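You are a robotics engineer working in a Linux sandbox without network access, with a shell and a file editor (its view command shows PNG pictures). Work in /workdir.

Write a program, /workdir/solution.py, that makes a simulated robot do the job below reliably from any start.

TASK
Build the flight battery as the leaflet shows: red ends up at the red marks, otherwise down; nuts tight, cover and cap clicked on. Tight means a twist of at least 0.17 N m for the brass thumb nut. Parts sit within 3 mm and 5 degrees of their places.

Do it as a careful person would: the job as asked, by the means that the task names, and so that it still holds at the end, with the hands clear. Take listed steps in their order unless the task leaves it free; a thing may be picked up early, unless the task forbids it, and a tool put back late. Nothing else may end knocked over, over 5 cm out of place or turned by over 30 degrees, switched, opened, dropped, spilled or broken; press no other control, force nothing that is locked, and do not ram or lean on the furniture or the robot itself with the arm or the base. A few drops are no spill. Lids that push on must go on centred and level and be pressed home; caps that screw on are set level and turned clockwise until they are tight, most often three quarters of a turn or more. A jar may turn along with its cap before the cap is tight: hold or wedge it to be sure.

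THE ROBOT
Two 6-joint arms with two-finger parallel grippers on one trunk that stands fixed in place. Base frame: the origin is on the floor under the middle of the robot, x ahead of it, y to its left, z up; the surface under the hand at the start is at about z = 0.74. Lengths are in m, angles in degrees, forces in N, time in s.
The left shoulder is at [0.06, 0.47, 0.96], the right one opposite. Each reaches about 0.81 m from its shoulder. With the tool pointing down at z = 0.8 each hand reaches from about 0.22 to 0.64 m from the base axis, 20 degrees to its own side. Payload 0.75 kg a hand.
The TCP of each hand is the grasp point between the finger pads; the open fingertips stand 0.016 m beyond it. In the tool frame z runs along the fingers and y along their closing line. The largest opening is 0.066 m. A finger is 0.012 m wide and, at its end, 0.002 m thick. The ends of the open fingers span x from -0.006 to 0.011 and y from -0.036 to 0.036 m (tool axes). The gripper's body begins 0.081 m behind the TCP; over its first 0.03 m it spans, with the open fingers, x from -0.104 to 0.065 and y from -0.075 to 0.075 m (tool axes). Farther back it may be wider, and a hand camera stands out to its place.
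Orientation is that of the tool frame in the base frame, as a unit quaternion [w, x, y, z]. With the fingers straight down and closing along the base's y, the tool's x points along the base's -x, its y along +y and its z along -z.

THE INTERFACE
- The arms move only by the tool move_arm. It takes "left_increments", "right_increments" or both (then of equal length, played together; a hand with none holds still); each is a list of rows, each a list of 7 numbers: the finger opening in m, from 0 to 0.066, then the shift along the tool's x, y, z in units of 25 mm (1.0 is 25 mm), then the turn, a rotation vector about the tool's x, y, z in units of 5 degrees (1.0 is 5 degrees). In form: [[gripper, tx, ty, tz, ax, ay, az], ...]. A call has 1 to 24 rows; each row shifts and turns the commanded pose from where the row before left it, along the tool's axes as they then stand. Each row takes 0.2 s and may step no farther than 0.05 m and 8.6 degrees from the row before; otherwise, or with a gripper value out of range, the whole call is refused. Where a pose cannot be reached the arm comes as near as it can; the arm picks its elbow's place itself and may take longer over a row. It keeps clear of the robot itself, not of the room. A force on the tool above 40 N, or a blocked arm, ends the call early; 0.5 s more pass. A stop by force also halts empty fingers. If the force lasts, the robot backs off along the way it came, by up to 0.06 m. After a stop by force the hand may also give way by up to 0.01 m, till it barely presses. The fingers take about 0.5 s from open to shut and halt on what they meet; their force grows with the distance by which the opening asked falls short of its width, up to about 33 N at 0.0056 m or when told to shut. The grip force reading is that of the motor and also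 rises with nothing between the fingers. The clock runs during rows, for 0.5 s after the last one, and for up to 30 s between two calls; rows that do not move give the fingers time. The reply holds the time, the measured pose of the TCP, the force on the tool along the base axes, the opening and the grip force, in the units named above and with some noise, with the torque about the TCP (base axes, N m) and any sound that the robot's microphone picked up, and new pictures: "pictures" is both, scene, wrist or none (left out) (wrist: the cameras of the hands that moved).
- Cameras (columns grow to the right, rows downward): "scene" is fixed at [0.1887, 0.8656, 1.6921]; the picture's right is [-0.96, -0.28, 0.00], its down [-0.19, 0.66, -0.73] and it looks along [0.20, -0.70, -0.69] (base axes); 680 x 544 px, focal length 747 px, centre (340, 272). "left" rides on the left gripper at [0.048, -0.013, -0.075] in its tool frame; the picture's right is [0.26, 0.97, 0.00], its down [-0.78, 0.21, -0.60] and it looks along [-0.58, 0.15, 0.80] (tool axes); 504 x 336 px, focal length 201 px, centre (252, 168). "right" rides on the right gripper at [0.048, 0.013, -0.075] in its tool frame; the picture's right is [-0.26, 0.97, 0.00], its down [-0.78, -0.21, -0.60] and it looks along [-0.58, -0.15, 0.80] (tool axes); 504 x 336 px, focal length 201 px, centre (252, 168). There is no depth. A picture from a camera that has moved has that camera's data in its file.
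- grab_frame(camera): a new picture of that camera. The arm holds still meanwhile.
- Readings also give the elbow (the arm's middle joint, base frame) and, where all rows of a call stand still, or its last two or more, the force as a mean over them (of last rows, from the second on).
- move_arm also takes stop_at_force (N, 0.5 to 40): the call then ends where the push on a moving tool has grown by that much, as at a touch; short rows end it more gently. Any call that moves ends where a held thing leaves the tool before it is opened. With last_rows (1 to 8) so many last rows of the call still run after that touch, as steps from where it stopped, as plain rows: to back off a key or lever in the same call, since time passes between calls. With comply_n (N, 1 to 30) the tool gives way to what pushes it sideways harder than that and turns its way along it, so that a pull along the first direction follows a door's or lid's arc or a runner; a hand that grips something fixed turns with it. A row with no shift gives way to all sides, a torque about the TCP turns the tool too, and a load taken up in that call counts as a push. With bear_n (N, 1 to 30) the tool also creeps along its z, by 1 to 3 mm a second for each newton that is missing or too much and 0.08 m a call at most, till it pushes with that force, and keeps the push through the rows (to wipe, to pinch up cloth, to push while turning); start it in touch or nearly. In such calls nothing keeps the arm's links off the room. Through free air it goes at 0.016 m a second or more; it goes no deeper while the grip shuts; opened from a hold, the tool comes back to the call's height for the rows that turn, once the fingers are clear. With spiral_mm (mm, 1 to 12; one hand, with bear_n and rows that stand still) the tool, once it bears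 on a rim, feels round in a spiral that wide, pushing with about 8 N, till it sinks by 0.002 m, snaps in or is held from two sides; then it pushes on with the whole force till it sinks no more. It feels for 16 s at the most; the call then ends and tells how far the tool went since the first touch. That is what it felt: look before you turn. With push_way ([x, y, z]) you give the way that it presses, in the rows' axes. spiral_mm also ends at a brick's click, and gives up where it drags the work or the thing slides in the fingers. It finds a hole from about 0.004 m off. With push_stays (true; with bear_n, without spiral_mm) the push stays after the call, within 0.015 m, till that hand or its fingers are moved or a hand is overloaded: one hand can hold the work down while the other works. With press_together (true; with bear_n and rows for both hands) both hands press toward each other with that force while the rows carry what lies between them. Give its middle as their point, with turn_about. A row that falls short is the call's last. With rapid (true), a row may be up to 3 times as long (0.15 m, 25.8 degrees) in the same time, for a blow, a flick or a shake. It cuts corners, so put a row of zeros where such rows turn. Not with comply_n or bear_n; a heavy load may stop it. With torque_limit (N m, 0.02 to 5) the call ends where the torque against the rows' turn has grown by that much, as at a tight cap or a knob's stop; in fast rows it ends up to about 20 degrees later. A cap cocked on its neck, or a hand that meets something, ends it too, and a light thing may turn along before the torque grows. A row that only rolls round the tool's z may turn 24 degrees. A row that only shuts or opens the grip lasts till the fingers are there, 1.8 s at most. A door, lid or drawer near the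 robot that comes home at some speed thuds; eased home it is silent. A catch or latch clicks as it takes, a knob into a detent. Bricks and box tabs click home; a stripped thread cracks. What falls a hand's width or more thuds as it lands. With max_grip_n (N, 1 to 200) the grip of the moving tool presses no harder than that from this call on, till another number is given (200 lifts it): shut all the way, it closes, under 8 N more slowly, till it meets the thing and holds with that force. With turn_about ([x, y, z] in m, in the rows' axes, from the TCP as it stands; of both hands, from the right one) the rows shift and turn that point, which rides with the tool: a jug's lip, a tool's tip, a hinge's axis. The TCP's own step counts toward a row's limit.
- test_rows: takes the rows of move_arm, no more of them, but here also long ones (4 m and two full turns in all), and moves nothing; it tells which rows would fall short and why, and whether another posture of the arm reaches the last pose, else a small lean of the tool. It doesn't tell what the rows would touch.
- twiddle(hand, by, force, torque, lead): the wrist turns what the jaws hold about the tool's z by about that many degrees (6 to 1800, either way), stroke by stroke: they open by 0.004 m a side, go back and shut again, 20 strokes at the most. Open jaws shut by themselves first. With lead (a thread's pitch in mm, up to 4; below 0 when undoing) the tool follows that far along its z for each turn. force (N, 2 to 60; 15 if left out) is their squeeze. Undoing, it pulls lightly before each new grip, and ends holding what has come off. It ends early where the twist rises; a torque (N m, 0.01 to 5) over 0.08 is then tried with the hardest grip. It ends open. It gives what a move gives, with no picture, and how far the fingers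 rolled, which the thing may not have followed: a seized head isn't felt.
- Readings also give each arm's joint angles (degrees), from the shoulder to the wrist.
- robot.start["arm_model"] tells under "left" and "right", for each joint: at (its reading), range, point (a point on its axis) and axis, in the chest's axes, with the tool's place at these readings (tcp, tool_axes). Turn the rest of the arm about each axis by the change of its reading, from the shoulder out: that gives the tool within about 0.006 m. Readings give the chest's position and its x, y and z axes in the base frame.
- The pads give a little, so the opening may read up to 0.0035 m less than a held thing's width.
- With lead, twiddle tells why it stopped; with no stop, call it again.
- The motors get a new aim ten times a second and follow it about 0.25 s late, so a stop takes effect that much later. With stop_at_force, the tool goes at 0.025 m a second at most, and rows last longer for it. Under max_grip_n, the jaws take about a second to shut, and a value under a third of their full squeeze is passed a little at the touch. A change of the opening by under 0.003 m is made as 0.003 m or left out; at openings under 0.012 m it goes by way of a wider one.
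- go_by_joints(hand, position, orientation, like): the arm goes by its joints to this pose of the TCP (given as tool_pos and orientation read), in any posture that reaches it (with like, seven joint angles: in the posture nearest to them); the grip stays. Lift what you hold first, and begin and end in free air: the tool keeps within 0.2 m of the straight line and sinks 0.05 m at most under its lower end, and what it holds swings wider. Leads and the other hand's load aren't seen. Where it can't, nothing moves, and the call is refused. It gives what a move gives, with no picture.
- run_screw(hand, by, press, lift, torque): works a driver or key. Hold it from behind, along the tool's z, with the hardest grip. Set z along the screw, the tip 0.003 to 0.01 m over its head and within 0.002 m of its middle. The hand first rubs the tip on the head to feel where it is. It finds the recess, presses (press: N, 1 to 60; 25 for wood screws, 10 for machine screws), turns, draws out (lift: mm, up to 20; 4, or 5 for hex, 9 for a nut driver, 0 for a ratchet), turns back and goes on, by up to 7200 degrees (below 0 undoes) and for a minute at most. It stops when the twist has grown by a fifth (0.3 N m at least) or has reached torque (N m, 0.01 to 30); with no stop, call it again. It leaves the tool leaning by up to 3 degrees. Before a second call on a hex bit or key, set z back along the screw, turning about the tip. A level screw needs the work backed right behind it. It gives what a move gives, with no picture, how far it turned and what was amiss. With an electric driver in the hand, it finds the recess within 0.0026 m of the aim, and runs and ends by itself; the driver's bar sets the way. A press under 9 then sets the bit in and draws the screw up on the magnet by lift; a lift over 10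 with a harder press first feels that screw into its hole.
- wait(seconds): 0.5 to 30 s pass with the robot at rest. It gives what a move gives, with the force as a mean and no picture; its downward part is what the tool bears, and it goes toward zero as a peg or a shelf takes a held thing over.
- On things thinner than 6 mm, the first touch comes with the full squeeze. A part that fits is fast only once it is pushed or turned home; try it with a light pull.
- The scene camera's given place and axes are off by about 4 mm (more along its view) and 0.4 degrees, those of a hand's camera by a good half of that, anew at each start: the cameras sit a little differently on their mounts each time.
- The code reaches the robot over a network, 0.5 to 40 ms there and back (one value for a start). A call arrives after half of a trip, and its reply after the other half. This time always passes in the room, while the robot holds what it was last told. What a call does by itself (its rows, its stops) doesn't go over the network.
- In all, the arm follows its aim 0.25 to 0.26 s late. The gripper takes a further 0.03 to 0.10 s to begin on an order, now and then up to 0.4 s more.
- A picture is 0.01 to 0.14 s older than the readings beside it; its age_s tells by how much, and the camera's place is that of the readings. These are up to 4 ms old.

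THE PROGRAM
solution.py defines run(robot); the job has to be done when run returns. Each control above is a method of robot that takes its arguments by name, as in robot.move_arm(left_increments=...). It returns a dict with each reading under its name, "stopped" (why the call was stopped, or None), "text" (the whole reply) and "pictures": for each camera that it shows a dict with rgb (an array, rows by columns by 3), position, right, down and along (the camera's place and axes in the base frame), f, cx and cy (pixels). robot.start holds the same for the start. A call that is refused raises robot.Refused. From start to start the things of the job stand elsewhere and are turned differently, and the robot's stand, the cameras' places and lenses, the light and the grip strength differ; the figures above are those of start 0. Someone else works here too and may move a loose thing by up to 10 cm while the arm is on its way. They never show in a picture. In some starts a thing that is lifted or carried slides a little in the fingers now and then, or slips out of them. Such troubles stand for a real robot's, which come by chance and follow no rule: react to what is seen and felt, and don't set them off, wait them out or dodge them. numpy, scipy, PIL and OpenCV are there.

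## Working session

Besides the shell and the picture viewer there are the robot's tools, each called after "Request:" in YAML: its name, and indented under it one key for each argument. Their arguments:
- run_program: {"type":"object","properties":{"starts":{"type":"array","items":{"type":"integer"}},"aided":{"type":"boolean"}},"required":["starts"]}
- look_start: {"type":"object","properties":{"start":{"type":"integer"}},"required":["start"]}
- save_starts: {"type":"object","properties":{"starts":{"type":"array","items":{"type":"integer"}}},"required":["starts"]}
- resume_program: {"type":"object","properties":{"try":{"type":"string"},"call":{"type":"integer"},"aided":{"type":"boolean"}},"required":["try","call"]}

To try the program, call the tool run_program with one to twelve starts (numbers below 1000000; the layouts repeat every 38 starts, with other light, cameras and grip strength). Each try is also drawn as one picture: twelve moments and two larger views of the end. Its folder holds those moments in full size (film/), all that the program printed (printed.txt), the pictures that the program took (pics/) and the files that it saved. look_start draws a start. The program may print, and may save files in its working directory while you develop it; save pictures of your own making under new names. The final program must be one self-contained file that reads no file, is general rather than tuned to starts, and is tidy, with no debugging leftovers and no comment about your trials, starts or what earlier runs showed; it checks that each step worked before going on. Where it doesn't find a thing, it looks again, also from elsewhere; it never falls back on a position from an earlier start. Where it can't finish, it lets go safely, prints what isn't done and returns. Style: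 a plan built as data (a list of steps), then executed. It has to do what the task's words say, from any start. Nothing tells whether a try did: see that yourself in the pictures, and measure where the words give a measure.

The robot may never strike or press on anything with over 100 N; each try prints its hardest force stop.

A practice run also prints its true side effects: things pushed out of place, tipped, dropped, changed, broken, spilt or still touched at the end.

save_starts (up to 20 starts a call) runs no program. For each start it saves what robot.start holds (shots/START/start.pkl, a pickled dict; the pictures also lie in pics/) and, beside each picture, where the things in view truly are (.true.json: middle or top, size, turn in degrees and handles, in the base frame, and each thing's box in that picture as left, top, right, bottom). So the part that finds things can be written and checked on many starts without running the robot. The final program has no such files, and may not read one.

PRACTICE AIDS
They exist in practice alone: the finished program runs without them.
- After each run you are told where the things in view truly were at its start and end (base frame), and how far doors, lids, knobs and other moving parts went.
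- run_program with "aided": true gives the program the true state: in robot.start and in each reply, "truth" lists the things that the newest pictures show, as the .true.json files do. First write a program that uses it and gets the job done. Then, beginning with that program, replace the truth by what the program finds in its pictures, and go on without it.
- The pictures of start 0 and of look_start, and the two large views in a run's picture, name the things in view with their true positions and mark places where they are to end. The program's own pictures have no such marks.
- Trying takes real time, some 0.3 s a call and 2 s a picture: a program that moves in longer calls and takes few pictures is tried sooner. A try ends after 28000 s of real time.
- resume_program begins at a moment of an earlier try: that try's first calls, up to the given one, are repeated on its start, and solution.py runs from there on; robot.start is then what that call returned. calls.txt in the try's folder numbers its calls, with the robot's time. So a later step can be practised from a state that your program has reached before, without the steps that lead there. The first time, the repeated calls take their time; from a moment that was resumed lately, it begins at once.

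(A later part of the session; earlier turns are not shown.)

```bash
cd /workdir && cat src/c_view.py src/d_arm.py
```

```text
# ------------------------------------------------------------------ pictures

RANDOM = np.random.default_rng(0)
EDGE_NOISE = 0.9


def cast(bodies, eye, rays):
    """Depth, expected colour and index of the body that each ray meets first (-1: none)."""
    depth = np.full(len(rays), np.inf)
    colour = np.tile(BEIGE, (len(rays), 1))
    owner = np.full(len(rays), -1)
    for k, body in enumerate(bodies):
        to = apply(body.T, body.shape.middle) - eye
        rows = np.flatnonzero(to @ to - np.maximum(rays @ to, 0) ** 2 < body.shape.radius ** 2)
        if not len(rows):
            continue
        start, ways = apply(inverse(body.T), eye), rays[rows] @ body.T[:3, :3]
        for solid in body.shape.solids:
            t, wall = solid.hit(start, ways)
            first = np.flatnonzero(t < depth[rows])
            top = start[2] + t[first] * ways[first, 2] > solid.span[1] - 1e-3
            shade = np.where(wall[first], 0.35, np.where(top, 1.0, 0.7))
            depth[rows[first]], owner[rows[first]] = t[first], k
            colour[rows[first]] = shade[:, None] * solid.colour
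    return depth, colour, owner


class Edges:
    """Points on model edges that a picture should show, with the colour step across each."""

    def __init__(self, **columns):
        self.__dict__.update(columns)

    def __len__(self):
        return len(self.point)

    def __getitem__(self, rows):
        return Edges(**{name: column[rows] for name, column in self.__dict__.items()})


class View:
    """A picture, with the pose T of its camera (x right, y down, z ahead)."""

    def __init__(self, picture):
        self.rgb = np.array(picture["rgb"], np.float32)
        self.f, self.centre = picture["f"], np.array([picture["cx"], picture["cy"]]) - 0.5
        axes = Rotation.from_matrix(np.c_[picture["right"], picture["down"], picture["along"]])
        self.T = pose(1000 * np.array(picture["position"]), axes.as_matrix())
        self.size = np.array(self.rgb.shape[1::-1])
        self.slopes = {}

    @property
    def eye(self):
        return self.T[:3, 3]

    def project(self, points):
        local = (points - self.eye) @ self.T[:3, :3]
        return np.where(local[..., 2:] > 5, local[..., :2] / np.maximum(local[..., 2:], 5), 99) * self.f + self.centre

    def rays(self, pixels):
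        return unit(np.c_[(pixels - self.centre) / self.f, np.ones(len(pixels))] @ self.T[:3, :3].T)

    def inside(self, pixels, margin=3):
        return ((pixels >= margin) & (pixels <= self.size - 1 - margin)).all(-1)

    def on_level(self, pixels, z):
        rays = self.rays(pixels)
        return self.eye + rays * ((z - self.eye[2]) / np.minimum(rays[:, 2:], -0.02))

    def sample(self, pixels, image=None, mode=cv2.INTER_LINEAR):
        where = np.ascontiguousarray(pixels, np.float32).reshape(len(pixels), -1, 2)
        found = cv2.remap(self.rgb if image is None else image, where, None, mode, borderMode=cv2.BORDER_REPLICATE)
        return found.reshape(pixels.shape[:-1] + (-1,))

    def silhouette(self, bodies):
        """Mask of the pixels that these bodies cover."""
        mask = np.zeros(self.rgb.shape[:2], np.uint8)
        for body in bodies:
            for solid in body.shape.solids:
                points = apply(body.T, solid.corners)
                pixels = self.project(points[(points - self.eye) @ self.T[:3, 2] > 6])
                if len(pixels) > 2:
                    cv2.fillConvexPoly(mask, cv2.convexHull(np.clip(pixels, -3000, 3000).astype(np.int32)), 1)
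        return mask

    def balance(self, bodies, gain):
        """Scales the colours so that the bare table is beige; the old gain serves if little of it shows."""
        grid = np.array([(x, y, TABLE) for x in range(300, 700, 12) for y in range(-380, 340, 12)], float)
        pixels = self.project(grid)
        pixels = pixels[self.inside(pixels)].astype(int)
        pixels = pixels[self.silhouette(bodies)[pixels[:, 1], pixels[:, 0]] == 0]
        colours = self.rgb[pixels[:, 1], pixels[:, 0]]
        if len(colours) > 40:
            gain = BEIGE / np.median(colours[colours.sum(1) > 0.7 * np.percentile(colours.sum(1), 80)], axis=0)
        self.rgb *= gain
        return gain

    def flow(self, points):
        """How the pixels of points move with a twist about the origin of the base frame."""
        R = self.T[:3, :3]
        local = (points - self.eye) @ R
        g = self.f / local[:, 2, None, None] * (R.T[:2] - (local[:, :2] / local[:, 2:])[:, :, None] * R[:, 2])
        return np.concatenate([g, np.cross(points[:, None], g)], axis=2)

    def trace(self, body, others, spacing=2.0):
        """The edges of a body that are neither hidden nor crowded by other edges."""
        bodies = [body] + others
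        eye = apply(inverse(body.T), self.eye)
        rows = np.vstack([s.outline(eye) for s in body.shape.solids if s.traced])
        point = apply(body.T, rows[:, :3])
        pixel = self.project(point)
        run = self.project(point + rows[:, 3:] @ body.T[:3, :3].T) - pixel
        length = norm(run, axis=1) * self.inside(pixel)
        edges = Edges(point=point, pixel=pixel, normal=unit(run)[:, ::-1] * (1, -1))
        edges = edges[np.diff(np.floor(np.cumsum(length) / spacing), prepend=0) > 0]
        way = edges.point - self.eye
        edges = edges[cast(bodies, self.eye, unit(way))[0] > norm(way, axis=1) - 0.7]
        sides = np.array([-0.4, 0.4, -1.8, 1.8])[:, None, None] * edges.normal + edges.pixel
        _, colour, owner = cast(bodies, self.eye, self.rays(sides.reshape(-1, 2)))
        colour, owner = colour.reshape(4, len(edges), 3), owner.reshape(4, len(edges))
        edges.step = colour[3] - colour[2]
        edges.outward = (owner[2] == 0) * 1.0 - (owner[3] == 0)
        clean = (norm(colour[:2] - colour[2:], axis=2) < 0.5 * norm(edges.step, axis=1)).all(0)
        rough = np.array([False] + [b.kind == "hand" for b in others] + [False])
        return edges[clean & ~rough[owner].any(0) & (owner == 0).any(0) & (norm(edges.step, axis=1) > 12)]

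    def response(self, edges, pixels, blur):
        """How well the picture shows each edge at the given pixels (edges by trials by 2), 0 to 1."""
        if blur not in self.slopes:
            soft = cv2.GaussianBlur(self.rgb, (0, 0), blur)
            self.slopes[blur] = [cv2.Sobel(soft, -1, *d, ksize=1, scale=0.5) for d in ((1, 0), (0, 1))]
        gx, gy = (np.einsum("nmc,nc->nm", self.sample(pixels, s), unit(edges.step)) for s in self.slopes[blur])
        nx, ny = edges.normal.T[:, :, None]
        across = gx * nx + gy * ny - 0.7 * np.abs(gy * nx - gx * ny)
        expected = norm(edges.step, axis=1)[:, None] / (2.5 * np.hypot(blur, 1.0))
        return np.tanh(np.maximum(across, 0) / (0.6 * expected))

    def measure(self, edges, reach):
        """Offset of each edge in the picture along its normal (pixels), and the trust in it."""
        offsets = np.arange(-reach - 2, reach + 2.01, 0.5)
        along = edges.normal[:, ::-1] * (1, -1)
        spots = edges.pixel[:, None] + offsets[:, None] * edges.normal[:, None]
        profile = sum(self.sample(spots + k * along[:, None], mode=cv2.INTER_CUBIC) for k in (-0.7, 0, 0.7)) / 3
        slope, linear = (np.einsum("nkc,nc->nk", p[:, 2:] - p[:, :-2], unit(edges.step))
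                         for p in (profile, np.maximum(profile, 0) ** 1.8))
        offsets = offsets[1:-1]
        peaks = (slope[:, 1:-1] >= slope[:, :-2]) & (slope[:, 1:-1] > slope[:, 2:])
        favour = np.exp(-0.5 * (offsets[1:-1] / reach) ** 2) * (np.abs(offsets[1:-1]) <= reach)
        best = (slope[:, 1:-1] * peaks * favour).argmax(1) + 1
        rows = np.arange(len(edges))
        height = slope[rows, best] * peaks[rows, best - 1]
        linear = linear * (np.abs(offsets - offsets[best, None]) <= 2)
        lobe = np.maximum(linear - 0.4 * linear.max(1, keepdims=True), 0)
        offset = lobe @ offsets / np.maximum(lobe.sum(1), 1e-6)
        trust = np.clip(height / (0.08 * norm(edges.step, axis=1) + 3) - 0.5, 0, 1)
        return offset, trust * (np.abs(offsets[best]) <= reach)

    def search(self, body, others, S):
        """Tries poses of a body, spread by the covariance S. Gives the best score and that pose."""
        edges = self.trace(body, others, 3.0)
        if len(edges) < 10:
            return 0.0, body.T
        edges = edges[::1 + len(edges) // 150]
        root = np.linalg.cholesky(S)
        flow = self.flow(edges.point) @ twist_at(body.T[:3, 3]) @ root
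        _, swing, ways = np.linalg.svd(np.einsum("nk,nkj->nj", edges.normal, flow) / len(edges) ** 0.5, False)
        best, limit = np.zeros((1, 6)), np.inf
        for blur in (5.0, 3.0, 1.7, 1.0):
            if blur > 1 and (swing[0] < blur / 1.5 or 4 * blur > np.ptp(edges.pixel, axis=0).max()):
                continue
            count = 1500 if limit > swing[0] > 2 * blur else 400
            jumps = RANDOM.normal(size=(count, 6)) * np.minimum(1.2, limit / np.maximum(swing, 1e-9)) @ ways
            trials = np.vstack([best, best[np.arange(count) % len(best)] + jumps])
            pixels = edges.pixel[:, None] + (flow @ trials.T).transpose(0, 2, 1)
            score = self.response(edges, pixels, blur).mean(0) - 0.004 * (trials ** 2).sum(1)
            best, limit = trials[np.argsort(-score)[:5]], blur / 3
        return score.max(), nudged(body.T, root @ best[0])

    def refine(self, body, others, expected, S):
        """Moves a body onto its edges, held by a prior. Gives the share of them found and the new covariance."""
        prior = np.diag(np.r_[np.zeros(6), 0.2 ** -2])
        prior[:6, :6] = np.linalg.inv(S)
        for reach in (3.0, 2.0, 1.5):
            edges = self.trace(body, others)
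            if len(edges) < 14:
                return None, S
            offset, trust = self.measure(edges, reach)
            flow = self.flow(edges.point) @ twist_at(body.T[:3, 3])
            J = np.c_[np.einsum("nk,nkj->nj", edges.normal, flow), edges.outward]
            pull, change = prior @ np.r_[twist_between(expected, body.T), 0], np.zeros(7)
            for width in (1.0, 0.5, 0.33, 0.33):
                weight = trust / (1 + ((offset - J @ change) / (width * reach)) ** 2) / EDGE_NOISE ** 2
                H = J.T @ (weight[:, None] * J) + prior
                change = np.linalg.solve(H, J.T @ (weight * offset) - pull)
            body.T = nudged(body.T, change[:6])
        self.fitted = edges, offset - J @ change, trust
        return np.mean((trust > 0.3) & (np.abs(offset - J @ change) < 0.8)), np.linalg.inv(H)[:6, :6]

    def bare(self, body, others):
        """Share of a body that lies in the picture and is not hidden by the others."""
        points = apply(body.T, body.shape.points[::1 + len(body.shape.points) // 150])
        way = points - self.eye
        return np.mean(self.inside(self.project(points)) & (cast(others, self.eye, unit(way))[0] > norm(way, axis=1) - 3))

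    def surface(self, body, others):
        """Seen and expected colours on a grid over what shows of a body, and those points in its axes."""
        pixels = self.project(apply(body.T, body.shape.points))
        low, high = np.clip([pixels.min(0), pixels.max(0)], 1, self.size - 2)
        pixels = np.stack(np.meshgrid(*np.linspace(low, high, 30).T), -1).reshape(-1, 2)
        rays = self.rays(pixels)
        depth, colour, owner = cast([body] + others, self.eye, rays)
        own = owner == 0
        return self.sample(pixels)[own], colour[own], apply(inverse(body.T), self.eye + rays[own] * depth[own, None])

    def likeness(self, body, others):
        """Share of what shows of a body that has about its colour."""
        seen, expected, _ = self.surface(body, others)
        ratio = (norm(seen, axis=1) + 20) / (norm(expected, axis=1) + 20)
        alike = (norm(unit(seen + 15) - unit(expected + 15), axis=1) < 0.14) & (0.5 < ratio) & (ratio < 1.7)
        return alike.sum() / max(len(alike), 1)

    def blobs(self, look, others, bounds):
        """Middles of the patches of a part's colour, as they lie at its height within the bounds."""
        (x0, x1), (y0, y1) = bounds
        grid = np.stack(np.meshgrid(np.arange(x0, x1, 2.0), np.arange(y0, y1, 2.0), [TABLE + look.height]), -1)[:, :, 0]
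        pixels = self.project(grid)
        hue, vivid, bright = self.sample(pixels, cv2.cvtColor(cv2.GaussianBlur(self.rgb, (0, 0), 0.7), cv2.COLOR_RGB2HSV),
                                         cv2.INTER_NEAREST).transpose(2, 0, 1)
        covered = cv2.dilate(self.silhouette(others), np.ones((5, 5), np.uint8))
        mask = (self.inside(pixels) & (unit(grid - self.eye)[..., 2] < -0.42)
                & (self.sample(pixels, covered, cv2.INTER_NEAREST)[..., 0] == 0))
        for value, (low, high) in ((hue, look.hue), (vivid, look.saturation), (bright, look.brightness)):
            mask &= (low <= value) & (value <= high)
        mask = cv2.morphologyEx(mask.astype(np.uint8), cv2.MORPH_OPEN, np.ones((2, 2), np.uint8))
        count, labels = cv2.connectedComponents(cv2.dilate(mask, np.ones((1 + look.gap // 2,) * 2, np.uint8)))
        patches = sorted((grid[(labels == k) & (mask > 0)] for k in range(1, count)), key=len, reverse=True)
        return [np.mean(cv2.boxPoints(cv2.minAreaRect(p[:, :2].astype(np.float32))), axis=0)
                for p in patches if look.area[0] <= 4 * len(p) <= look.area[1]]


# ---------------------------------------------------------------------- arms

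UPPER_ARM, FOREARM, HAND = np.array([59.5, 0, 300]), 300.0, 199.8
LOWEST, HIGHEST = rad([-170, -100, 19, -170, 8, -170]), rad([170, 68, 165, 170, 120, 170])
DOWN = np.diag([-1.0, 1, -1])


def leaning(azimuth, lean, roll=0.0):
    """Tool axes: fingers down, leaning out toward the azimuth, rolled about their own axis (degrees)."""
    return about(2, rad(azimuth)) @ about(1, -rad(lean)) @ DOWN @ about(2, rad(roll))


class Linkage:
    """The joints of one arm: waist, shoulder, elbow, forearm roll, wrist pitch, wrist roll."""

    def __init__(self, shoulder):
        self.shoulder = np.array(shoulder, float)

    def chain(self, q):
        """Tool pose, joint axes and a point on each axis."""
        waist = about(2, q[0])
        fore = waist @ about(1, q[1] + q[2])
        rolled = fore @ about(2, q[3])
        tool = rolled @ about(1, q[4]) @ about(2, q[5])
        elbow = self.shoulder + waist @ about(1, q[1]) @ UPPER_ARM
        wrist = elbow + FOREARM * fore[:, 2]
        axes = np.array([Z, waist[:, 1], waist[:, 1], fore[:, 2], rolled[:, 1], tool[:, 2]])
        return pose(wrist + HAND * tool[:, 2], tool), axes, np.array([self.shoulder] * 2 + [elbow] + [wrist] * 3)

    def solve(self, T):
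        """Joint angles for a tool pose; beyond its reach the arm is stretched toward it."""
        x, y, z = T[:3, 3] - HAND * T[:3, 2] - self.shoulder
        upper, offset = norm(UPPER_ARM), np.arctan2(UPPER_ARM[0], UPPER_ARM[2])
        bend = np.arccos(np.clip((x * x + y * y + z * z - upper ** 2 - FOREARM ** 2) / (2 * upper * FOREARM), -1, 1))
        waist = np.arctan2(y, x)
        lift = np.arctan2(np.hypot(x, y), z) - np.arctan2(FOREARM * np.sin(bend), upper + FOREARM * np.cos(bend))
        M = (about(2, waist) @ about(1, lift + bend)).T @ T[:3, :3]
        return np.array([waist, lift - offset, bend + offset, np.arctan2(M[1, 2], M[0, 2]),
                         np.arccos(np.clip(M[2, 2], -1, 1)), np.arctan2(M[2, 1], -M[2, 0])])

    @staticmethod
    def spare(q):
        """Degrees left to the nearest joint limit."""
        return deg(min((q - LOWEST).min(), (HIGHEST - q).min()))


class Arm(Linkage):
    """An arm: its readings, its command, and the estimate of where its tool and camera truly are.

    Its errors are six joint offsets, a twist of the camera on its mount, and a small twist of the tool.
    """
    kind = "hand"
    DOUBT = np.r_[rad([1, 1.5, 2, 2, 3, 3]), spread(2.5, 0.3), spread(0.5, 0.15)]

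    def __init__(self, side, start):
        self.side, self.sign = side, 1 if side == "left" else -1
        super().__init__((60, 470 * self.sign, 960))
        self.error, self.held, self.gain = np.zeros(18), None, np.ones(3)
        self.read(start)
        self.mount = inverse(self.chain(self.q)[0]) @ View(start["pictures"][side]).T
        self.aim, self.aim_known, self.asked = self.neutral(self.q)[0], False, 66.0

    def read(self, reply):
        w, x, y, z = reply[self.side + "_orientation"]
        self.q = self.solve(pose(1000 * np.array(reply[self.side + "_tool_pos"]), Rotation.from_quat([x, y, z, w]).as_matrix()))
        self.opening = 1000 * reply[self.side + "_grip_width"]
        self.force = np.array(reply[self.side + "_force"])
        self.shape = hand_shape(round(2 * max(self.opening, 0)) / 2)
        self.correct(0.0)

    def neutral(self, q):
        """The command that holds the joints at q against their sag, and the play that friction leaves each."""
        T = self.chain(q)[0]
        out, lean = norm((apply(T, (0, 0, -HAND)) - self.shoulder)[:2]), norm(T[:2, 2])
        load = 0.0 if self.held is None else WEIGHTS.get(self.held.kind.split(",")[0], 0.0)
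        sag = rad([0, 0.0027 * out + 0.2 * load, 0.55 + 0.2 * load, 0, (0.28 + 0.3 * load) * lean, 0])
        return q - sag, rad([0.28, 0.0016 * out, 0.3, 0.12, 0.15, 0.4])

    def correct(self, change):
        self.error = self.error + change
        self.T = self.tool_at(self.q)

    def tool_at(self, q):
        return nudged(self.chain(q + self.error[:6])[0], self.error[12:])

    def joints_for(self, T):
        """The readings at which the tool truly stands at T."""
        return self.solve(nudged(T, -self.error[12:])) - self.error[:6]

    def jacobian(self, point):
        """The twist about a point that each joint makes."""
        _, axes, pivots = self.chain(self.q + self.error[:6])
        return np.c_[np.cross(axes, point - pivots), axes].T

    @property
    def lens(self):
        return nudged(self.mount, self.error[6:12])

    @property
    def camera(self):
        return self.T @ self.lens

    def motion(self, size):
        """How the tool's pose depends on the unknowns, as a twist about the origin."""
        M = np.zeros((6, size))
        M[:, self.rows] = np.c_[self.jacobian(np.zeros(3)), np.zeros((6, 6)), twist_at(self.T[:3, 3])]
        return M

    def camera_motion(self, size):
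        M = self.motion(size)
        M[:, self.rows][:, 6:12] = twist_at(self.camera[:3, 3], self.T[:3, :3])
        return M
```

```bash
cd /workdir && cat src/e_world.py src/f_motion.py
```

```text
# ------------------------------------------------------- what is known so far

class Thing:
    """A part: its pose in the base frame or, while it is held, in the axes of that hand."""

    def __init__(self, kind, T):
        self.kind, self.shape, self.rest, self.hand = kind, SHAPES[kind], T, None
        self.placed = False

    @property
    def T(self):
        return self.rest if self.hand is None else self.hand.T @ self.rest

    def correct(self, twist):
        self.rest = nudged(self.rest, twist)

    def motion(self, size):
        """How its pose depends on the unknowns, as a twist about the origin."""
        M = np.zeros((6, size)) if self.hand is None else self.hand.motion(size)
        M[:, self.rows] = twist_at(self.T[:3, 3], np.eye(3) if self.hand is None else self.hand.T[:3, :3])
        return M


class World:
    """The things and the arms' errors, kept in one Kalman filter that the pictures feed."""
    PICTURE_DOUBT = np.diag(spread(0.12, 0.08) ** 2)

    def __init__(self, arms):
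        self.arms, self.things, self.members = arms, [], []
        self.P = np.zeros((0, 0))
        for arm in arms:
            self.enrol(arm, arm.DOUBT)

    def enrol(self, member, doubt):
        member.rows = slice(len(self.P), len(self.P) + len(doubt))
        self.P = np.pad(self.P, (0, len(doubt)))
        self.P[member.rows, member.rows] = np.diag(doubt ** 2)
        self.members.append(member)

    def add(self, kind, T, doubt):
        thing = Thing(kind, T)
        self.enrol(thing, doubt)
        self.things.append(thing)
        return thing

    def loosen(self, thing, doubt, point=None):
        """Adds doubt to a thing's pose; the turn is about a point in the frame that it rests in."""
        B = twist_at(np.zeros(3) if point is None else point - thing.rest[:3, 3])
        self.P[thing.rows, thing.rows] += B @ np.diag(doubt ** 2) @ B.T

    def put(self, thing, T, doubt, hand=None, point=None):
        """Starts a thing's pose afresh, at rest or in a hand."""
        thing.rest, thing.hand = T, hand
        self.P[thing.rows, :] = self.P[:, thing.rows] = 0
        self.loosen(thing, doubt, point)

    def drift(self, arm, distance):
        """The part of an arm's error that depends on its posture fades and renews as it moves."""
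        keep = np.exp(-distance / 150.0)
        rows = slice(arm.rows.stop - 6, arm.rows.stop)
        self.P[rows, :] *= keep
        self.P[:, rows] *= keep
        self.P[rows, rows] += np.diag(arm.DOUBT[-6:] ** 2 * (1 - keep ** 2))
        arm.correct(np.r_[np.zeros(12), (keep - 1) * arm.error[12:]])

    def of(self, kind):
        return [t for t in self.things if t.kind.startswith(kind)]

    @property
    def base(self):
        return self.of("base")[0]

    def bodies(self, *without):
        leaflet = [Body("leaflet", SHAPES["leaflet"], t.T) for t in self.of("base")]
        return [b for b in self.things + self.arms + leaflet if b not in without]

    def view(self, arm, picture):
        view = View(picture)
        view.arm, view.T = arm, arm.camera
        arm.gain = view.balance(self.bodies(), arm.gain)
        return view

    def relative(self, view, body):
        """How the pose of a body, as the camera has it, depends on the unknowns; and its covariance."""
        size = len(self.P)
        A = twist_at(-body.T[:3, 3]) @ (body.motion(size) - view.arm.camera_motion(size))
        return A, A @ self.P @ A.T + self.PICTURE_DOUBT

    def sight(self, view, body, least=0.6, start=None):
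        """Fits a body to a picture; if enough of its edges show, all estimates learn from that.

        Gives True then, False if the body is not where it should be, None if it is out of sight.
        """
        view.T = view.arm.camera
        A, S = self.relative(view, body)
        probe, others = Body(body.kind, body.shape, body.T), self.bodies(body)
        probe.T = view.search(probe, others, S)[1] if start is None else start
        view.share, after = view.refine(probe, others, body.T, S)
        if view.share is None:
            return None
        twist, seen = twist_between(body.T, probe.T), inverse(view.T) @ probe.T
        view.surprise = twist @ np.linalg.solve(S, twist)
        if view.share < least or view.surprise > 45:
            return False
        gain = np.linalg.solve(S, A @ self.P).T
        for _ in range(2):
            left = twist_between(body.T, view.arm.camera @ seen) - self.PICTURE_DOUBT @ np.linalg.solve(S, twist)
            for member in self.members:
                member.correct(gain[member.rows] @ left)
        self.P -= gain @ (S - after) @ gain.T
        self.P = (self.P + self.P.T) / 2
        view.T = view.arm.camera
        return True

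    def spot(self, view, kind, bounds, shape=None):
        """Bodies of this kind that a picture shows on the table, apart from the known things."""
        look, others, shape = LOOKS[kind], self.bodies(), shape or SHAPES[kind]
        rough = max(4.0, 0.14 * shape.radius)
        S = np.diag(spread((rough, rough, 0.3 * rough), (1.2, 1.2, 5 if len(look.yaws) > 1 else 2)) ** 2)
        for x, y in view.blobs(look, others, bounds)[:8]:
            guesses = [Body(kind, shape, flat(x, y, rest_height(kind), yaw)) for yaw in look.yaws]
            if max(view.bare(guess, others) for guess in guesses[::3]) < 0.7:
                continue
            T = max((view.search(guess, others, S) for guess in guesses), key=lambda found: found[0])[1]
            probe = Body(kind, shape, T)
            share = view.refine(probe, others, T, S)[0] or 0
            view.last = share, view.bare(probe, others), view.likeness(probe, others)
            if share > 0.68 and view.bare(probe, others) > 0.75 and view.likeness(probe, others) > 0.55:
                if kind not in ("nut", "cap") or round_kind(view, probe, others) == kind:
                    yield probe

    def adopt(self, view, probe):
        """Makes a spotted body a known thing."""
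        T = flat(*probe.T[:2, 3], rest_height(probe.kind), yaw_of(probe.T))
        thing = self.add(probe.kind, T, spread((30, 30, 0.5 if probe.kind == "base" else 0.2), (0.1, 0.1, 10)))
        thing.shape = probe.shape
        if self.sight(view, thing, start=probe.T):
            return thing
        self.things.remove(thing)
        return None


def rest_height(kind):
    return TABLE + NEST_FLOOR * (kind == "base")


def round_kind(view, body, others):
    """Tells a nut, with its dark bore, from the cap; None if the picture is too coarse for that."""
    seen, _, points = view.surface(Body("cap", SHAPES["cap"], body.T), others)
    off, top = norm(points[:, :2], axis=1), points[:, 2] > 13.9
    middle, ring = seen[top & (off < 3)].sum(1), seen[top & (off > 6.5) & (off < 10)].sum(1)
    across = view.f * 6.6 * (view.eye[2] - body.T[2, 3]) / norm(view.eye - body.T[:3, 3]) ** 2
    if len(middle) < 3 or len(ring) < 20 or across < 3:
        return None
    depth = middle.min() / np.median(ring)
    view.depth = depth, across
    return "nut" if depth < 0.8 else "cap" if depth > 0.88 else None


# -------------------------------------------------------------------- motion

class Trouble(Exception):
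    """A step did not go as planned."""


def line(arm, start, goal, pace):
    """Joint readings along a straight move of the tool, in steps of pace millimetres."""
    twist = twist_between(start, goal)
    count = int(max(norm(twist[:3]) / pace, deg(norm(twist[3:])) / min(pace, 6))) + 1
    return [arm.joints_for(nudged(start, twist * k / count)) for k in range(1, count + 1)]


def sweep(start, goal):
    """Joint readings along an even move of all joints."""
    count = int(max(np.abs(goal - start) / rad([2.5, 2.5, 3, 7, 6, 8]))) + 1
    return list(np.linspace(start, goal, count + 1)[1:])


def ease(arm, T):
    """How comfortably an arm reaches a pose: 1 at ease, below 0 not at all."""
    q = arm.joints_for(T)
    return min(1.0, (arm.spare(q) - 3) / 12, (deg(q[2]) - 24) / 20, (deg(q[4]) - 12) / 15, (130 - abs(deg(q[3]))) / 30)


class Mover:
    """Moves the arms by the estimate of where they truly are."""

    def __init__(self, robot):
        self.robot = robot
        self.left, self.right = self.arms = [Arm(side, robot.start) for side in ("left", "right")]
        self.world = World(self.arms)

    def other(self, arm):
        return self.right if arm is self.left else self.left

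    def call(self, control, **arguments):
        reply = getattr(self.robot, control)(**arguments)
        for arm in self.arms:
            before = arm.T
            arm.read(reply)
            twist = twist_between(before, arm.T)
            self.world.drift(arm, 0.5 + norm(twist[:3]) + 150 * norm(twist[3:]))
        return reply

    def command(self, arm, aims, rest=1, **options):
        """Plays joint commands as rows. Gives the last reply."""
        rows = []
        for aim in aims:
            before = arm.chain(arm.aim)[0]
            twist = twist_between(before, arm.chain(aim)[0])
            count = int(max(norm(twist[:3]) / 42, deg(norm(twist[3:])) / 8)) + 1
            for q in np.linspace(arm.aim, aim, count + 1)[1:]:
                after = arm.chain(q)[0]
                step, before = inverse(before) @ after, after
                rows.append(np.r_[arm.asked / 1000, step[:3, 3] / 25, deg(turn_of(step[:3, :3])) / 5].tolist())
            arm.aim = aim
        rows += [[arm.asked / 1000] + [0.0] * 6] * rest
        for part in np.array_split(rows, (len(rows) + 23) // 24):
            reply = self.call("move_arm", **{arm.side + "_increments": part.tolist()}, **options)
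            if reply["stopped"] or "bear_n" in options:
                arm.aim, arm.aim_known = arm.neutral(arm.q)[0], False
            if reply["stopped"]:
                break
        return reply

    def relax(self, arm):
        """Sets the command anew, to where the arm stands at rest; for free air only."""
        aim = arm.neutral(arm.q)[0]
        T = arm.chain(aim)[0]
        x, y, z, w = Rotation.from_matrix(T[:3, :3]).as_quat()
        like = np.insert(deg(arm.q) * np.array([-arm.sign, 1, 1, -arm.sign, 1, -arm.sign]), 2, 0)
        with contextlib.suppress(self.robot.Refused):
            self.call("go_by_joints", hand=arm.side, position=(T[:3, 3] / 1000).tolist(), orientation=[w, x, y, z],
                      like=like.tolist())
            arm.aim, arm.aim_known = aim, True

    def follow(self, arm, path, **options):
        """Takes the joints through these readings; each command leads its joint by that joint's friction."""
        aims, aim, anchor = [], arm.aim, arm.q
        for q in path:
            still, play = arm.neutral(q)
            moves = np.abs(q - anchor) > 0.12 * play
            aim = np.where(moves, still + np.sign(q - anchor) * play, aim)
            anchor = np.where(moves, q, anchor)
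            aims.append(aim)
        return self.command(arm, aims, **options)

    def jog(self, arm, change):
        """Moves joints by small angles, taking up whatever play they have left in that direction."""
        still, play = arm.neutral(arm.q)
        way = np.sign(change)
        taken = np.clip(0.75 * play - way * (arm.aim - still), 0, 1.5 * play)
        return self.command(arm, [arm.aim + way * taken + change * share for share in (0.5, 1)])

    def glide(self, arm, goal, pace=8.0, **options):
        reply = self.follow(arm, line(arm, arm.T, goal, pace), **options)
        if reply["stopped"] and not options:
            raise Trouble(reply["stopped"])
        return reply

    def settle(self, arm, goal, point, allowed, above=False, tries=4):
        """Trims the tool's pose with the lightest joints that will do. Tells whether it got there.

        The errors that are allowed are those at a point (tool axes). With above, the tool stays
        over the goal, such that a move of the shoulder alone will take it there.
        """
        for attempt in range(tries + 1):
            here = apply(arm.T, point)
            error = np.r_[apply(goal, point) - here, twist_between(arm.T, goal)[3:]]
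            J = full = arm.jacobian(here)
            self.note("settle", attempt, error[2], end=" ")
            if above:
                error, J = error - J[:, 1] * error[2] / J[2, 1], J - np.outer(J[:, 1], J[2] / J[2, 1])
            self.note(np.r_[error[:3], deg(error[3:])])
            error, J = error / allowed, J / allowed[:, None]
            if np.abs(error).max() < 1 or attempt == tries:
                return np.abs(error).max() < 1
            for joints in ([3, 4, 5], [2, 3, 4, 5], [0, 3, 4, 5], [0, 2, 3, 4, 5], [0, 1, 2, 3, 4, 5]):
                change = np.zeros(6)
                change[joints] = np.linalg.lstsq(J[:, joints], error, rcond=1e-6)[0]
                if np.abs(error - J @ change).max() < 0.7:
                    break
            if above:
                change[1] = -(full[2] @ change) / full[2, 1] * (abs(full[2] @ change) > 4)
            self.jog(arm, 0.85 * change)

    def dip(self, arm, drop, pace=3.0, **options):
        """Lowers (or raises) the tool by the shoulder alone, which leaves the other joints as they are trimmed."""
        angle = -drop / arm.jacobian(arm.T[:3, 3])[2, 1]
        steps = np.linspace(0, angle, int(abs(drop) / pace) + 2)[1:]
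        return self.follow(arm, [arm.q + np.eye(6)[1] * step for step in steps], **options)

    def note(self, *words, **k):
        pass

    def set_grip(self, arm, opening, **options):
        arm.asked = float(np.clip(opening, 0, 66))
        return self.command(arm, [], rest=2, **options)

    def room(self, arm, T, opening=None, without=(), enough=15.0):
        """Room around the hand, and what it holds, if the tool stood at T."""
        shape = arm.shape if opening is None else hand_shape(round(opening))
        bodies = [Body("hand", shape, T)] + [Body(t.kind, t.shape, T @ t.rest) for t in [arm.held] if t]
        others = self.world.bodies(arm, arm.held, *without)
        return min(min(clearance(b, others, enough), lowest(b) - TABLE + 4) for b in bodies)

    def raised(self, arm, T, height):
        """T, swung up about the shoulder till the hand and its load are over this height."""
        low = min([lowest(Body("hand", arm.shape, T))] + [lowest(Body(t.kind, t.shape, T @ t.rest)) for t in [arm.held] if t])
        out = apply(T, (0, 0, -HAND)) - arm.shoulder
        up = out[2] + max(height - low, 0)
        reach = min(norm(out[:2]), np.sqrt(max(max(norm(out), 585) ** 2 - up ** 2, 1e4)))
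        return shifted(T, np.r_[unit(out[:2]) * reach, up] - out)

    def travel(self, arm, goal, without=()):
        """Goes to a pose through free air, over the things in the way."""
        if not arm.aim_known and self.room(arm, arm.T) > 10:
            self.relax(arm)
        need = min(12.0, self.room(arm, arm.T, without=without) - 1.5, self.room(arm, goal, without=without) - 1.5)
        routes = []
        for height, tuck in itertools.product((0, 800, 845, 880, 915, 960), (0, 1)):
            ends = [self.raised(arm, T, height) for T in (arm.T, goal)]
            first, last = (arm.joints_for(T) for T in ends)
            middle = (first + last) / 2 + tuck * rad([0, -16, 26, 0, -8, 0])
            path = (line(arm, arm.T, ends[0], 22) if height else []) + sweep(first, middle) + sweep(middle, last)
            path += line(arm, ends[1], goal, 18) if height else []
            routes.append((len(path) + 6 * tuck, path))
        for _, path in sorted(routes, key=lambda route: route[0]):
            halves = [(a + b) / 2 for a, b in zip([arm.q] + path, path)]
            if all(arm.spare(q) > 1 and self.room(arm, arm.tool_at(q), without=without) >= need
                   for q in path[::-1] + halves):
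                reply = self.follow(arm, path)
                if reply["stopped"]:
                    raise Trouble(reply["stopped"])
                return
        raise Trouble(f"no free way for the {arm.side} hand")
```

```bash
cd /workdir && cat src/g_look.py src/h_hand.py ex.py dev_head.py
```

```text
# ------------------------------------------------------------------- looking

NEEDED = {"base": 1, "rack": 1, "cover": 1, "board": 1, "frame": 1, "link": 4, "nut": 2, "cap": 1}
SURVEY = [("right", 570, -20, 0), ("left", 570, -20, 0), ("left", 640, 210, 25), ("left", 440, 200, -25),
          ("right", 430, -130, -25), ("right", 420, -330, 0), ("right", 580, -270, 25), ("right", 690, -350, 0)]


def bearing(arm, point):
    return deg(np.arctan2(point[1] - arm.shoulder[1], point[0] - arm.shoulder[0]))


def aimed(arm, point, distance, axes, ahead=20.0):
    """Tool pose with these axes whose camera has the point at this distance, clear of the fingers."""
    eye = arm.lens[:3, 3]
    return pose(point - axes @ (eye + unit(np.array([ahead, 0, 30]) - eye) * distance), axes)


class Watcher(Mover):
    """Takes pictures and finds the parts."""

    def picture(self, arm):
        shot = self.robot.grab_frame(camera=arm.side)["pictures"][arm.side]
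        arm.view = self.world.view(arm, shot)
        return arm.view

    def behold(self, arm, point, distance, roll=0.0, floor=0.0):
        """Brings a hand's camera to where it looks down on a point, and takes a picture."""
        self.set_grip(arm, 66) if arm.asked < 66 and not arm.held else None
        options = []
        for lean, swing, more in itertools.product((0, 10, 20, 30, 40), (0, -20, 20), (0, 40, 80)):
            T = aimed(arm, point, distance + more, leaning(bearing(arm, point) + swing, lean, roll))
            if ease(arm, T) > 0.2 and T[2, 3] > floor:
                options.append((lean / 10 + abs(swing) / 15 + more / 25 - 2 * ease(arm, T), T))
        for _, T in sorted(options, key=lambda option: option[0]):
            if self.room(arm, T, enough=25) >= 25:
                self.travel(arm, T)
                return self.picture(arm)
        raise Trouble("no place to look from")

    def scan(self, view):
        """Learns from the known things in a picture and adds the missing ones that it shows."""
        world = self.world
        for thing in list(world.things):
            if norm(thing.T[:3, 3] - view.eye) < 430 and view.bare(thing, world.bodies(thing)) > 0.5:
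                world.sight(view, thing, 0.7)
        for kind, count in NEEDED.items():
            if len(world.of(kind)) < count and (kind == "base" or world.things):
                y = world.base.T[1, 3] if world.things else 0.0
                shape = rack_shape(SLOTS) if kind == "rack" else None
                for probe in world.spot(view, kind, ((270, 800), (y - 410, y + 410)), shape):
                    if len(world.of(kind)) < count and norm(probe.T[:3, 3] - view.eye) < 430:
                        world.adopt(view, probe)

    def missing(self):
        return [kind for kind, count in NEEDED.items() if len(self.world.of(kind)) < count]

    def survey(self):
        """Looks the table over, from other places too, until all parts are found."""
        for arm in self.arms:
            arm.view = self.world.view(arm, self.robot.start["pictures"][arm.side])
            self.world.sight(arm.view, arm)
            self.park(arm)
        for dx, dy, distance in ((0, 0, 250), (-70, 45, 230), (50, -45, 230)):
            for side, x, y, roll in SURVEY:
                arm = getattr(self, side)
                if (dx or dy) and not self.missing():
                    return
                if self.other(arm).sign * self.other(arm).T[1, 3] < 150:
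                    self.park(self.other(arm))
                self.scan(self.behold(arm, np.array([x + dx, y + dy, TABLE]), distance, roll, 895))
        if self.missing():
            raise Trouble("not found: " + ", ".join(self.missing()))

    def park(self, arm):
        self.travel(arm, pose((330, 330 * arm.sign, 980), leaning(-27 * arm.sign, 5)))

    def sort_cells(self):
        """Tells the cells in the rack apart by the colour of their upper ends."""
        world, rack = self.world, self.world.of("rack")[0]
        for attempt, roll in enumerate((0, 30, -30)):
            view = self.behold(self.left, rack.T[:3, 3] + 40 * Z, 190 + 20 * attempt, roll, 860)
            if not world.of("cell"):
                if not world.sight(view, rack):
                    continue
                rack.shape = SHAPES["rack"]
                for x, y in SLOTS:
                    world.add("cell", rack.T @ flat(x, y, 6), spread((1.5, 1.5, 0.5), (0.5, 0.5, 1)))
            for cell in [t for t in world.things if t.kind == "cell"]:
                seen, _, points = view.surface(cell, world.bodies(cell))
                band = seen[(points[:, 2] > 60) & (norm(points[:, :2], axis=1) > 6)]
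                red = band[:, 0] > 1.5 * band[:, 1]
                if len(band) > 15 and abs(red.mean() - 0.3) > 0.15:
                    cell.kind = "cell, red up" if red.mean() > 0.3 else "cell, red down"
                    cell.shape = SHAPES[cell.kind]
                    self.note(cell.kind, red.mean(), world.sight(view, cell), view.share)
            if len(world.of("cell, red")) == len(SLOTS):
                return
        raise Trouble("the cells' ends could not be told apart")

    def post(self, observer, body, hands):
        """Puts the idle hand's camera where it sees a body from the side, out of the working hand's way.

        The first of the hands is the working one as it holds that body; the others are further poses of it.
        """
        if observer.asked < 66:
            self.set_grip(observer, 66)
        point, worker = apply(body.T, body.shape.middle), self.other(observer)
        others = self.world.bodies(*self.arms, worker.held)
        across = unit(point - apply(hands[0].T, worker.lens[:3, 3]))
        options = []
        for swing, lean, ahead, distance in itertools.product(range(-60, 61, 20), range(15, 66, 10), (27, -15, -45),
                                                              (160, 190, 220, 260, 310)):
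            T = aimed(observer, point, distance, leaning(bearing(observer, point) + swing, lean), ahead)
            ray = unit(point - apply(T, observer.lens[:3, 3]))
            if ease(observer, T) > 0.3 and -0.75 < ray[2] < -0.2:
                options.append((distance / 60 + 3 * (ray @ across) ** 2 - ease(observer, T) - ahead / 100, T))
        view = copy.copy(observer.view)
        for least in (0.6, 0.3):
            for _, T in sorted(options, key=lambda option: option[0]):
                hand = Body("hand", observer.shape, T)
                view.T = T @ observer.lens
                if (lowest(hand) > TABLE + 35 and clearance(hand, hands + others, 24) >= 24
                        and view.bare(body, others + [hand, hands[0]]) > least):
                    self.note("post", T[:3, 3], view.eye, view.bare(body, others + [hand, hands[0]]))
                    return self.travel(observer, T)
        self.park(observer)


# ------------------------------------------------------ taking and placing

# Where a part is gripped: the place in its axes, the height of the fingertips, its width there, the opening
# on the way in, and the bearings that the tool may have in the part's axes (None: any, the place is round).
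Grip = collections.namedtuple("Grip", "x y tip width opening bearings")
GRIPS = {
    "cell": Grip(0, 0, 55, 21, 36, None),
    "frame": Grip(0, 63, 6, 16, 30, None),
    "link": Grip(0, 0, 5.5, 11.8, 28, (0, 180)),
    "board": Grip(0, 0, 13.5, 18, 32, None),
    "nut": Grip(0, 0, 3, 25, 40, None),
    "cover": Grip(0, -50, 55, 58, 66, (90, -90)),
    "cap": Grip(0, 0, 2.5, 24.5, 40, None),
}
ROUND = ("cell", "nut", "cap")
PAD = np.array([4.0, 0, 12])


def family(thing):
    return thing.kind.split(",")[0]


def holding(grip, azimuth, lean):
    """Pose of the tool in the axes of a part that it grips."""
    R = leaning(azimuth, lean)
    return pose(np.array([grip.x, grip.y, grip.tip + 6 * np.sin(rad(lean)) + 4 * np.cos(rad(lean))]) - R @ PAD, R)


class Handler(Watcher):
    """Takes parts up and brings them over their places."""

    def merit(self, arm, T, opening, thing, rise):
        """How good a pose of the tool is for gripping or letting go: below 0 it will not do."""
        comfort = min(ease(arm, T), ease(arm, shifted(T, rise * Z)))
        if comfort < 0:
            return comfort - 1
        room = self.room(arm, T, opening, (thing, self.other(arm)), 6.0)
        return min(comfort, (room - 0.5) / 5) + 0.2 * comfort - 0.1 * abs(arm.joints_for(T)[3])

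    def plan(self, arm, thing, target, rise=20.0):
        """The tool's pose in the part's axes, and the part's pose at its target, that suit both ends best."""
        grip, options = GRIPS[family(thing)], []
        bearings = grip.bearings or range(-180, 180, 12)
        for lean in range(10, 61, 5):
            holds = [holding(grip, azimuth, lean) for azimuth in bearings]
            puts = [self.merit(arm, target @ G, grip.width + 7, thing, rise) for G in holds]
            if max(puts) < 0:
                continue
            takes = [self.merit(arm, thing.T @ G, grip.opening, thing, 35) for G in holds]
            k = np.argmax(takes if family(thing) in ROUND else np.minimum(takes, puts))
            j = np.argmax(puts) if family(thing) in ROUND else k
            options.append((min(takes[k], puts[j]) + 0.3 * (takes[k] + puts[j]) - lean / 100, min(takes[k], puts[j]),
                            holds[k], target @ holds[j] @ inverse(holds[k])))
            self.note("plan", lean, bearings[k], bearings[j], takes[k], puts[j])
        options = [option for option in options if option[1] > 0]
        if not options:
            raise Trouble(f"no grip suits the {thing.kind}")
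        return max(options, key=lambda option: option[0])[2:]

    def upright(self, thing, doubt):
        self.world.loosen(thing, spread((doubt, doubt, 0.1), (0.05, 0.05, 1.5 * doubt)))

    def take(self, arm, thing, hold):
        """Grips a part where the pictures show it, and lifts it."""
        grip, world = GRIPS[family(thing)], self.world
        top = thing.shape.points[:, 2].max() - grip.tip
        self.set_grip(arm, grip.opening)
        self.travel(arm, shifted(thing.T @ hold, (top + 22) * Z))
        self.upright(thing, 2.0)
        view = self.picture(arm)
        if not world.sight(view, thing):
            raise Trouble(f"the {thing.kind} is not where it was")
        self.note("seen", view.share, thing.T[:3, 3])
        self.glide(arm, shifted(thing.T @ hold, (top + 8) * Z))
        world.sight(self.picture(arm), thing)
        self.settle(arm, shifted(thing.T @ hold, top / 2 * Z), PAD, spread((1.2, 1.2, 1), (3, 3, 3)), above=True)
        self.glide(arm, thing.T @ hold, 4)
        self.settle(arm, thing.T @ hold, PAD, spread((1, 1, 1.8), (3, 3, 3)))
        self.note("at grip", world.sight(self.picture(arm), thing), arm.view.share, twist_between(thing.T @ hold, arm.T))
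        self.set_grip(arm, 0)
        self.note("shut", arm.opening, twist_between(thing.T @ hold, arm.T))
        if not -4.5 < arm.opening - grip.width < 1.5:
            raise Trouble(f"the fingers missed the {thing.kind}")
        self.attach(arm, thing, grip)

    def attach(self, arm, thing, grip):
        """The shut fingers centre a part and square it up."""
        T = inverse(arm.T) @ thing.T
        point = apply(T, (grip.x, grip.y, grip.tip + 5))
        if grip.bearings is None:
            twist = np.cross(T[:3, 2], unit(T[:3, 2] * (1, 0, 1)))
        else:
            face = T[:3, np.abs(T[1, :2]).argmax()]
            twist = np.cross(face, Y) * np.sign(face[1])
        T = pose(point * (1, 0, 1), turn(twist)) @ pose(-point) @ T
        self.world.put(thing, T, spread((0.8, 0.5, 0.8), 1.5), arm, point)
        arm.held = thing

    def watch(self, arm, marks):
        """Looks at the held part and at the things that it is to fit, with both cameras."""
        found = False
        for view in [self.picture(eye) for eye in (arm, self.other(arm))]:
            for thing in marks + [arm.held]:
                seen = self.world.sight(view, thing)
                self.note("watch", view.arm.side, thing.kind, seen, view.share, view.surprise, end="; ")
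                found |= thing is arm.held and bool(seen)
        self.note("")
        return found

    def line_up(self, arm, entry, marks, allowed):
        """Brings the held part just over the pose at which it enters its place, entry()."""
        thing = arm.held
        self.travel(arm, shifted(entry() @ inverse(thing.rest), 24 * Z))
        self.world.loosen(thing, spread(0.7, 1.5), PAD)
        if not self.watch(arm, marks):
            raise Trouble(f"the {thing.kind} is not seen in the hand")
        goal = entry() @ inverse(thing.rest)
        self.follow(arm, [arm.joints_for(goal) + np.eye(6)[1] * h / arm.jacobian(goal[:3, 3])[2, 1] for h in (18, 14, 11)])
        self.watch(arm, marks)
        self.settle(arm, entry() @ inverse(thing.rest), thing.rest[:3, 3], allowed, above=True)

    def stir(self, arm, point, middle, radius, turns=2.0):
        """Takes a point of the tool round a level spiral with the wrist joints alone, and then to its middle."""
        here = apply(arm.T, point)
        J = arm.jacobian(here)[[0, 1, 5], 3:]
        angles = np.linspace(0, 2 * np.pi * turns, int(7 * turns) + 1)[1:]
        path = np.c_[np.cos(angles), np.sin(angles), 0 * angles] * (radius * np.minimum(1, 0.3 + angles / angles[-1]))[:, None]
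        changes = np.linalg.solve(J, (np.vstack([path, 0 * Z]) + (middle - here) * (1, 1, 0)).T).T
        return self.command(arm, [arm.aim + np.r_[0, 0, 0, change] for change in changes])

    def let_go(self, arm, T, doubt, opening):
        thing, arm.held = arm.held, None
        self.set_grip(arm, opening)
        self.world.put(thing, T, doubt)
        return thing

def cell_step(B, x, y):
    arm, W = B.left, B.world
    kind = "cell, red up" if (x, y) in MARKED else "cell, red down"
    cell = min((c for c in W.of(kind) if not c.placed), key=lambda c: norm(c.T[:2, 3] - arm.shoulder[:2]))
    hold, target = B.plan(arm, cell, W.base.T @ flat(x, y, BLOCK_TOP - 9), 35)
    yaw = yaw_of(inverse(W.base.T) @ target)
    entry = lambda: W.base.T @ flat(x, y, BLOCK_TOP, yaw)
    off = lambda: apply(inverse(W.base.T @ flat(x, y, BLOCK_TOP)), cell.T[:3, 3])
    B.take(arm, cell, hold)
    B.glide(arm, shifted(arm.T, 30 * Z), 6)
    B.line_up(arm, entry, [W.base], spread((0.8, 0.8, 1), (2, 2, 10)))
    B.note('before dip', off(), tilt_of(cell.T), deg(arm.q)); save_state(B, 'hover')
    B.dip(arm, off()[2] + 5)
    B.note('after dip', off(), tilt_of(cell.T), arm.force)
    for k in range(6):
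        if off()[2] < -2.5: break
        B.stir(arm, cell.rest[:3, 3], entry()[:3, 3], 1.5 + .4 * k)
        B.note('stirred', off(), tilt_of(cell.T), deg(arm.q - arm.aim))
        if k % 2:
            B.watch(arm, [W.base]); B.note('after look', off(), tilt_of(cell.T))
            B.dip(arm, off()[2] + 5 + k)
    else: raise Trouble('not in')
    B.glide(arm, shifted(entry() @ inverse(cell.rest), -9 * Z), 3)
    B.note('deep', off(), tilt_of(cell.T))
    B.let_go(arm, W.base.T @ flat(x, y, 3.7), spread((.4, .4, 1), 1), 29)
    cell.placed = True
    B.glide(arm, shifted(arm.T, 30 * Z), 6)
    for eye in B.arms:
        v = B.picture(eye); W.sight(v, W.base); B.note('seated', W.sight(v, cell), v.share, apply(inverse(W.base.T), cell.T[:3, 3]), tilt_of(cell.T), W.base.T[:3,3])
    W.loosen(W.base, spread((.3,.3,.02),(.02,.02,.15)))
    save_state(B, 'cell')

def run(robot):
    global BENCH, SHOW
    BENCH = B = Handler(Spy(robot))
    t=time.process_time()
    try:
        SHOW = False
        B.survey(); B.sort_cells(); W = B.world
        SHOW = True
        hands = [Body('hand', hand_shape(30), W.base.T @ flat(x, y, z) @ holding(GRIPS['cell'], -45, 35)) for x, y in [(0,0)] + HOLES[:2] + HOLES[-2:] for z in (45, 25, 60)]
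        B.post(B.right, Body('cell', SHAPES['cell'], W.base.T @ flat(0, 0, 45)), hands)
        for x, y in HOLES: cell_step(B, x, y)
    except Trouble as e: print('TROUBLE', e)
    finally: pickle.dump((robot.start,LOG), open('log.pkl','wb'))
    print(len(LOG), time.process_time()-t)


import pickle, time
LOG = []
class Spy:
    """Logs calls for offline study."""
    def __init__(s, robot): s.r, s.start, s.Refused = robot, robot.start, robot.Refused
    def __getattr__(s, name):
        def f(**k):
            o = getattr(s.r, name)(**k)
            LOG.append(dict(name=name, args=k, o=o, aims=[a.aim.copy() for a in BENCH.arms]))
            return o
        return f

np.set_printoptions(precision=2, suppress=True, linewidth=200)
NOTES = open('notes.txt', 'w')
def note(self, *words, **k):
    print(len(LOG) + FIRST, *[('%.2f' % w if isinstance(w, float) else w) for w in words], file=NOTES, flush=True, **k)
Mover.note = note
View.surprise = View.share = 0.0
_sight = World.sight
def sight(self, view, body, *a, **k):
    view.fitted = None
    r = _sight(self, view, body, *a, **k)
    if view.fitted is not None and SHOW:
        edges, off, trust = view.fitted
        lo = np.maximum(edges.pixel.min(0) - 14, 0).astype(int); hi = np.minimum(edges.pixel.max(0) + 14, view.size).astype(int)
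        s = 400 / max(hi - lo)
        im = cv2.resize((255 * (np.clip(view.rgb[lo[1]:hi[1], lo[0]:hi[0], ::-1], 0, 255) / 255) ** .7).astype('u1'), None, fx=s, fy=s, interpolation=cv2.INTER_CUBIC)
        for p, o, t in zip(edges.pixel, off, trust):
            cv2.circle(im, tuple(np.round(((p + .5 - lo) * s - .5) * 16).astype(int)), 14, (0, 255, 0) if t > .3 and abs(o) < .8 else (0, 0, 255) if t > .3 else (255, 0, 255), -1, cv2.LINE_AA, 4)
        cv2.imwrite('fit_%04d_%s_%s.jpg' % (len(LOG) + FIRST, view.arm.side[0], body.kind.replace(', red ', '_')), im[::-1, ::-1])
    return r
World.sight = sight
SHOW = True
FIRST = 0
def save_state(B, tag=''):
    W = B.world
    arms = [{k: v for k, v in a.__dict__.items() if k not in ('shape', 'held', 'view')} for a in B.arms]
    things = [dict({k: v for k, v in t.__dict__.items() if k not in ('shape', 'hand')}, hand=t.hand and t.hand.side) for t in W.things]
    extra = {k: v for k, v in B.__dict__.items() if k not in ('robot', 'left', 'right', 'arms', 'world')}
    pickle.dump(dict(P=W.P, arms=arms, things=things, extra=extra, calls=len(LOG) + FIRST), open('state_%d.pkl' % (len(LOG) + FIRST), 'wb'))
    B.note('STATE', tag)
def load_state(cls, robot, run, call):
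    global FIRST
    import glob, re
    d = pickle.load(open(glob.glob('/workdir/runs/%s_start*/state_%d.pkl' % (run, call))[0], 'rb')); FIRST = d['calls']
    st = int(glob.glob('/workdir/runs/%s_start*/state_%d.pkl' % (run, call))[0].split('_start')[1].split('/')[0])
    robot.start = pickle.load(open('/workdir/shots/%d/start.pkl' % (st % 38), 'rb'))
    B = cls(robot); W = B.world; W.P = d['P']; B.__dict__.update(d['extra'])
    for a, s in zip(B.arms, d['arms']):
        a.__dict__.update(s); a.shape = hand_shape(round(2 * a.opening) / 2); a.view = View(robot.start['pictures'][a.side]); a.view.arm = a
    for s in d['things']:
        t = Thing(s['kind'], s['rest']); t.__dict__.update(s); t.hand = s['hand'] and getattr(B, s['hand'])
        if t.hand: t.hand.held = t
        W.things.append(t); W.members.append(t)
    return B
```

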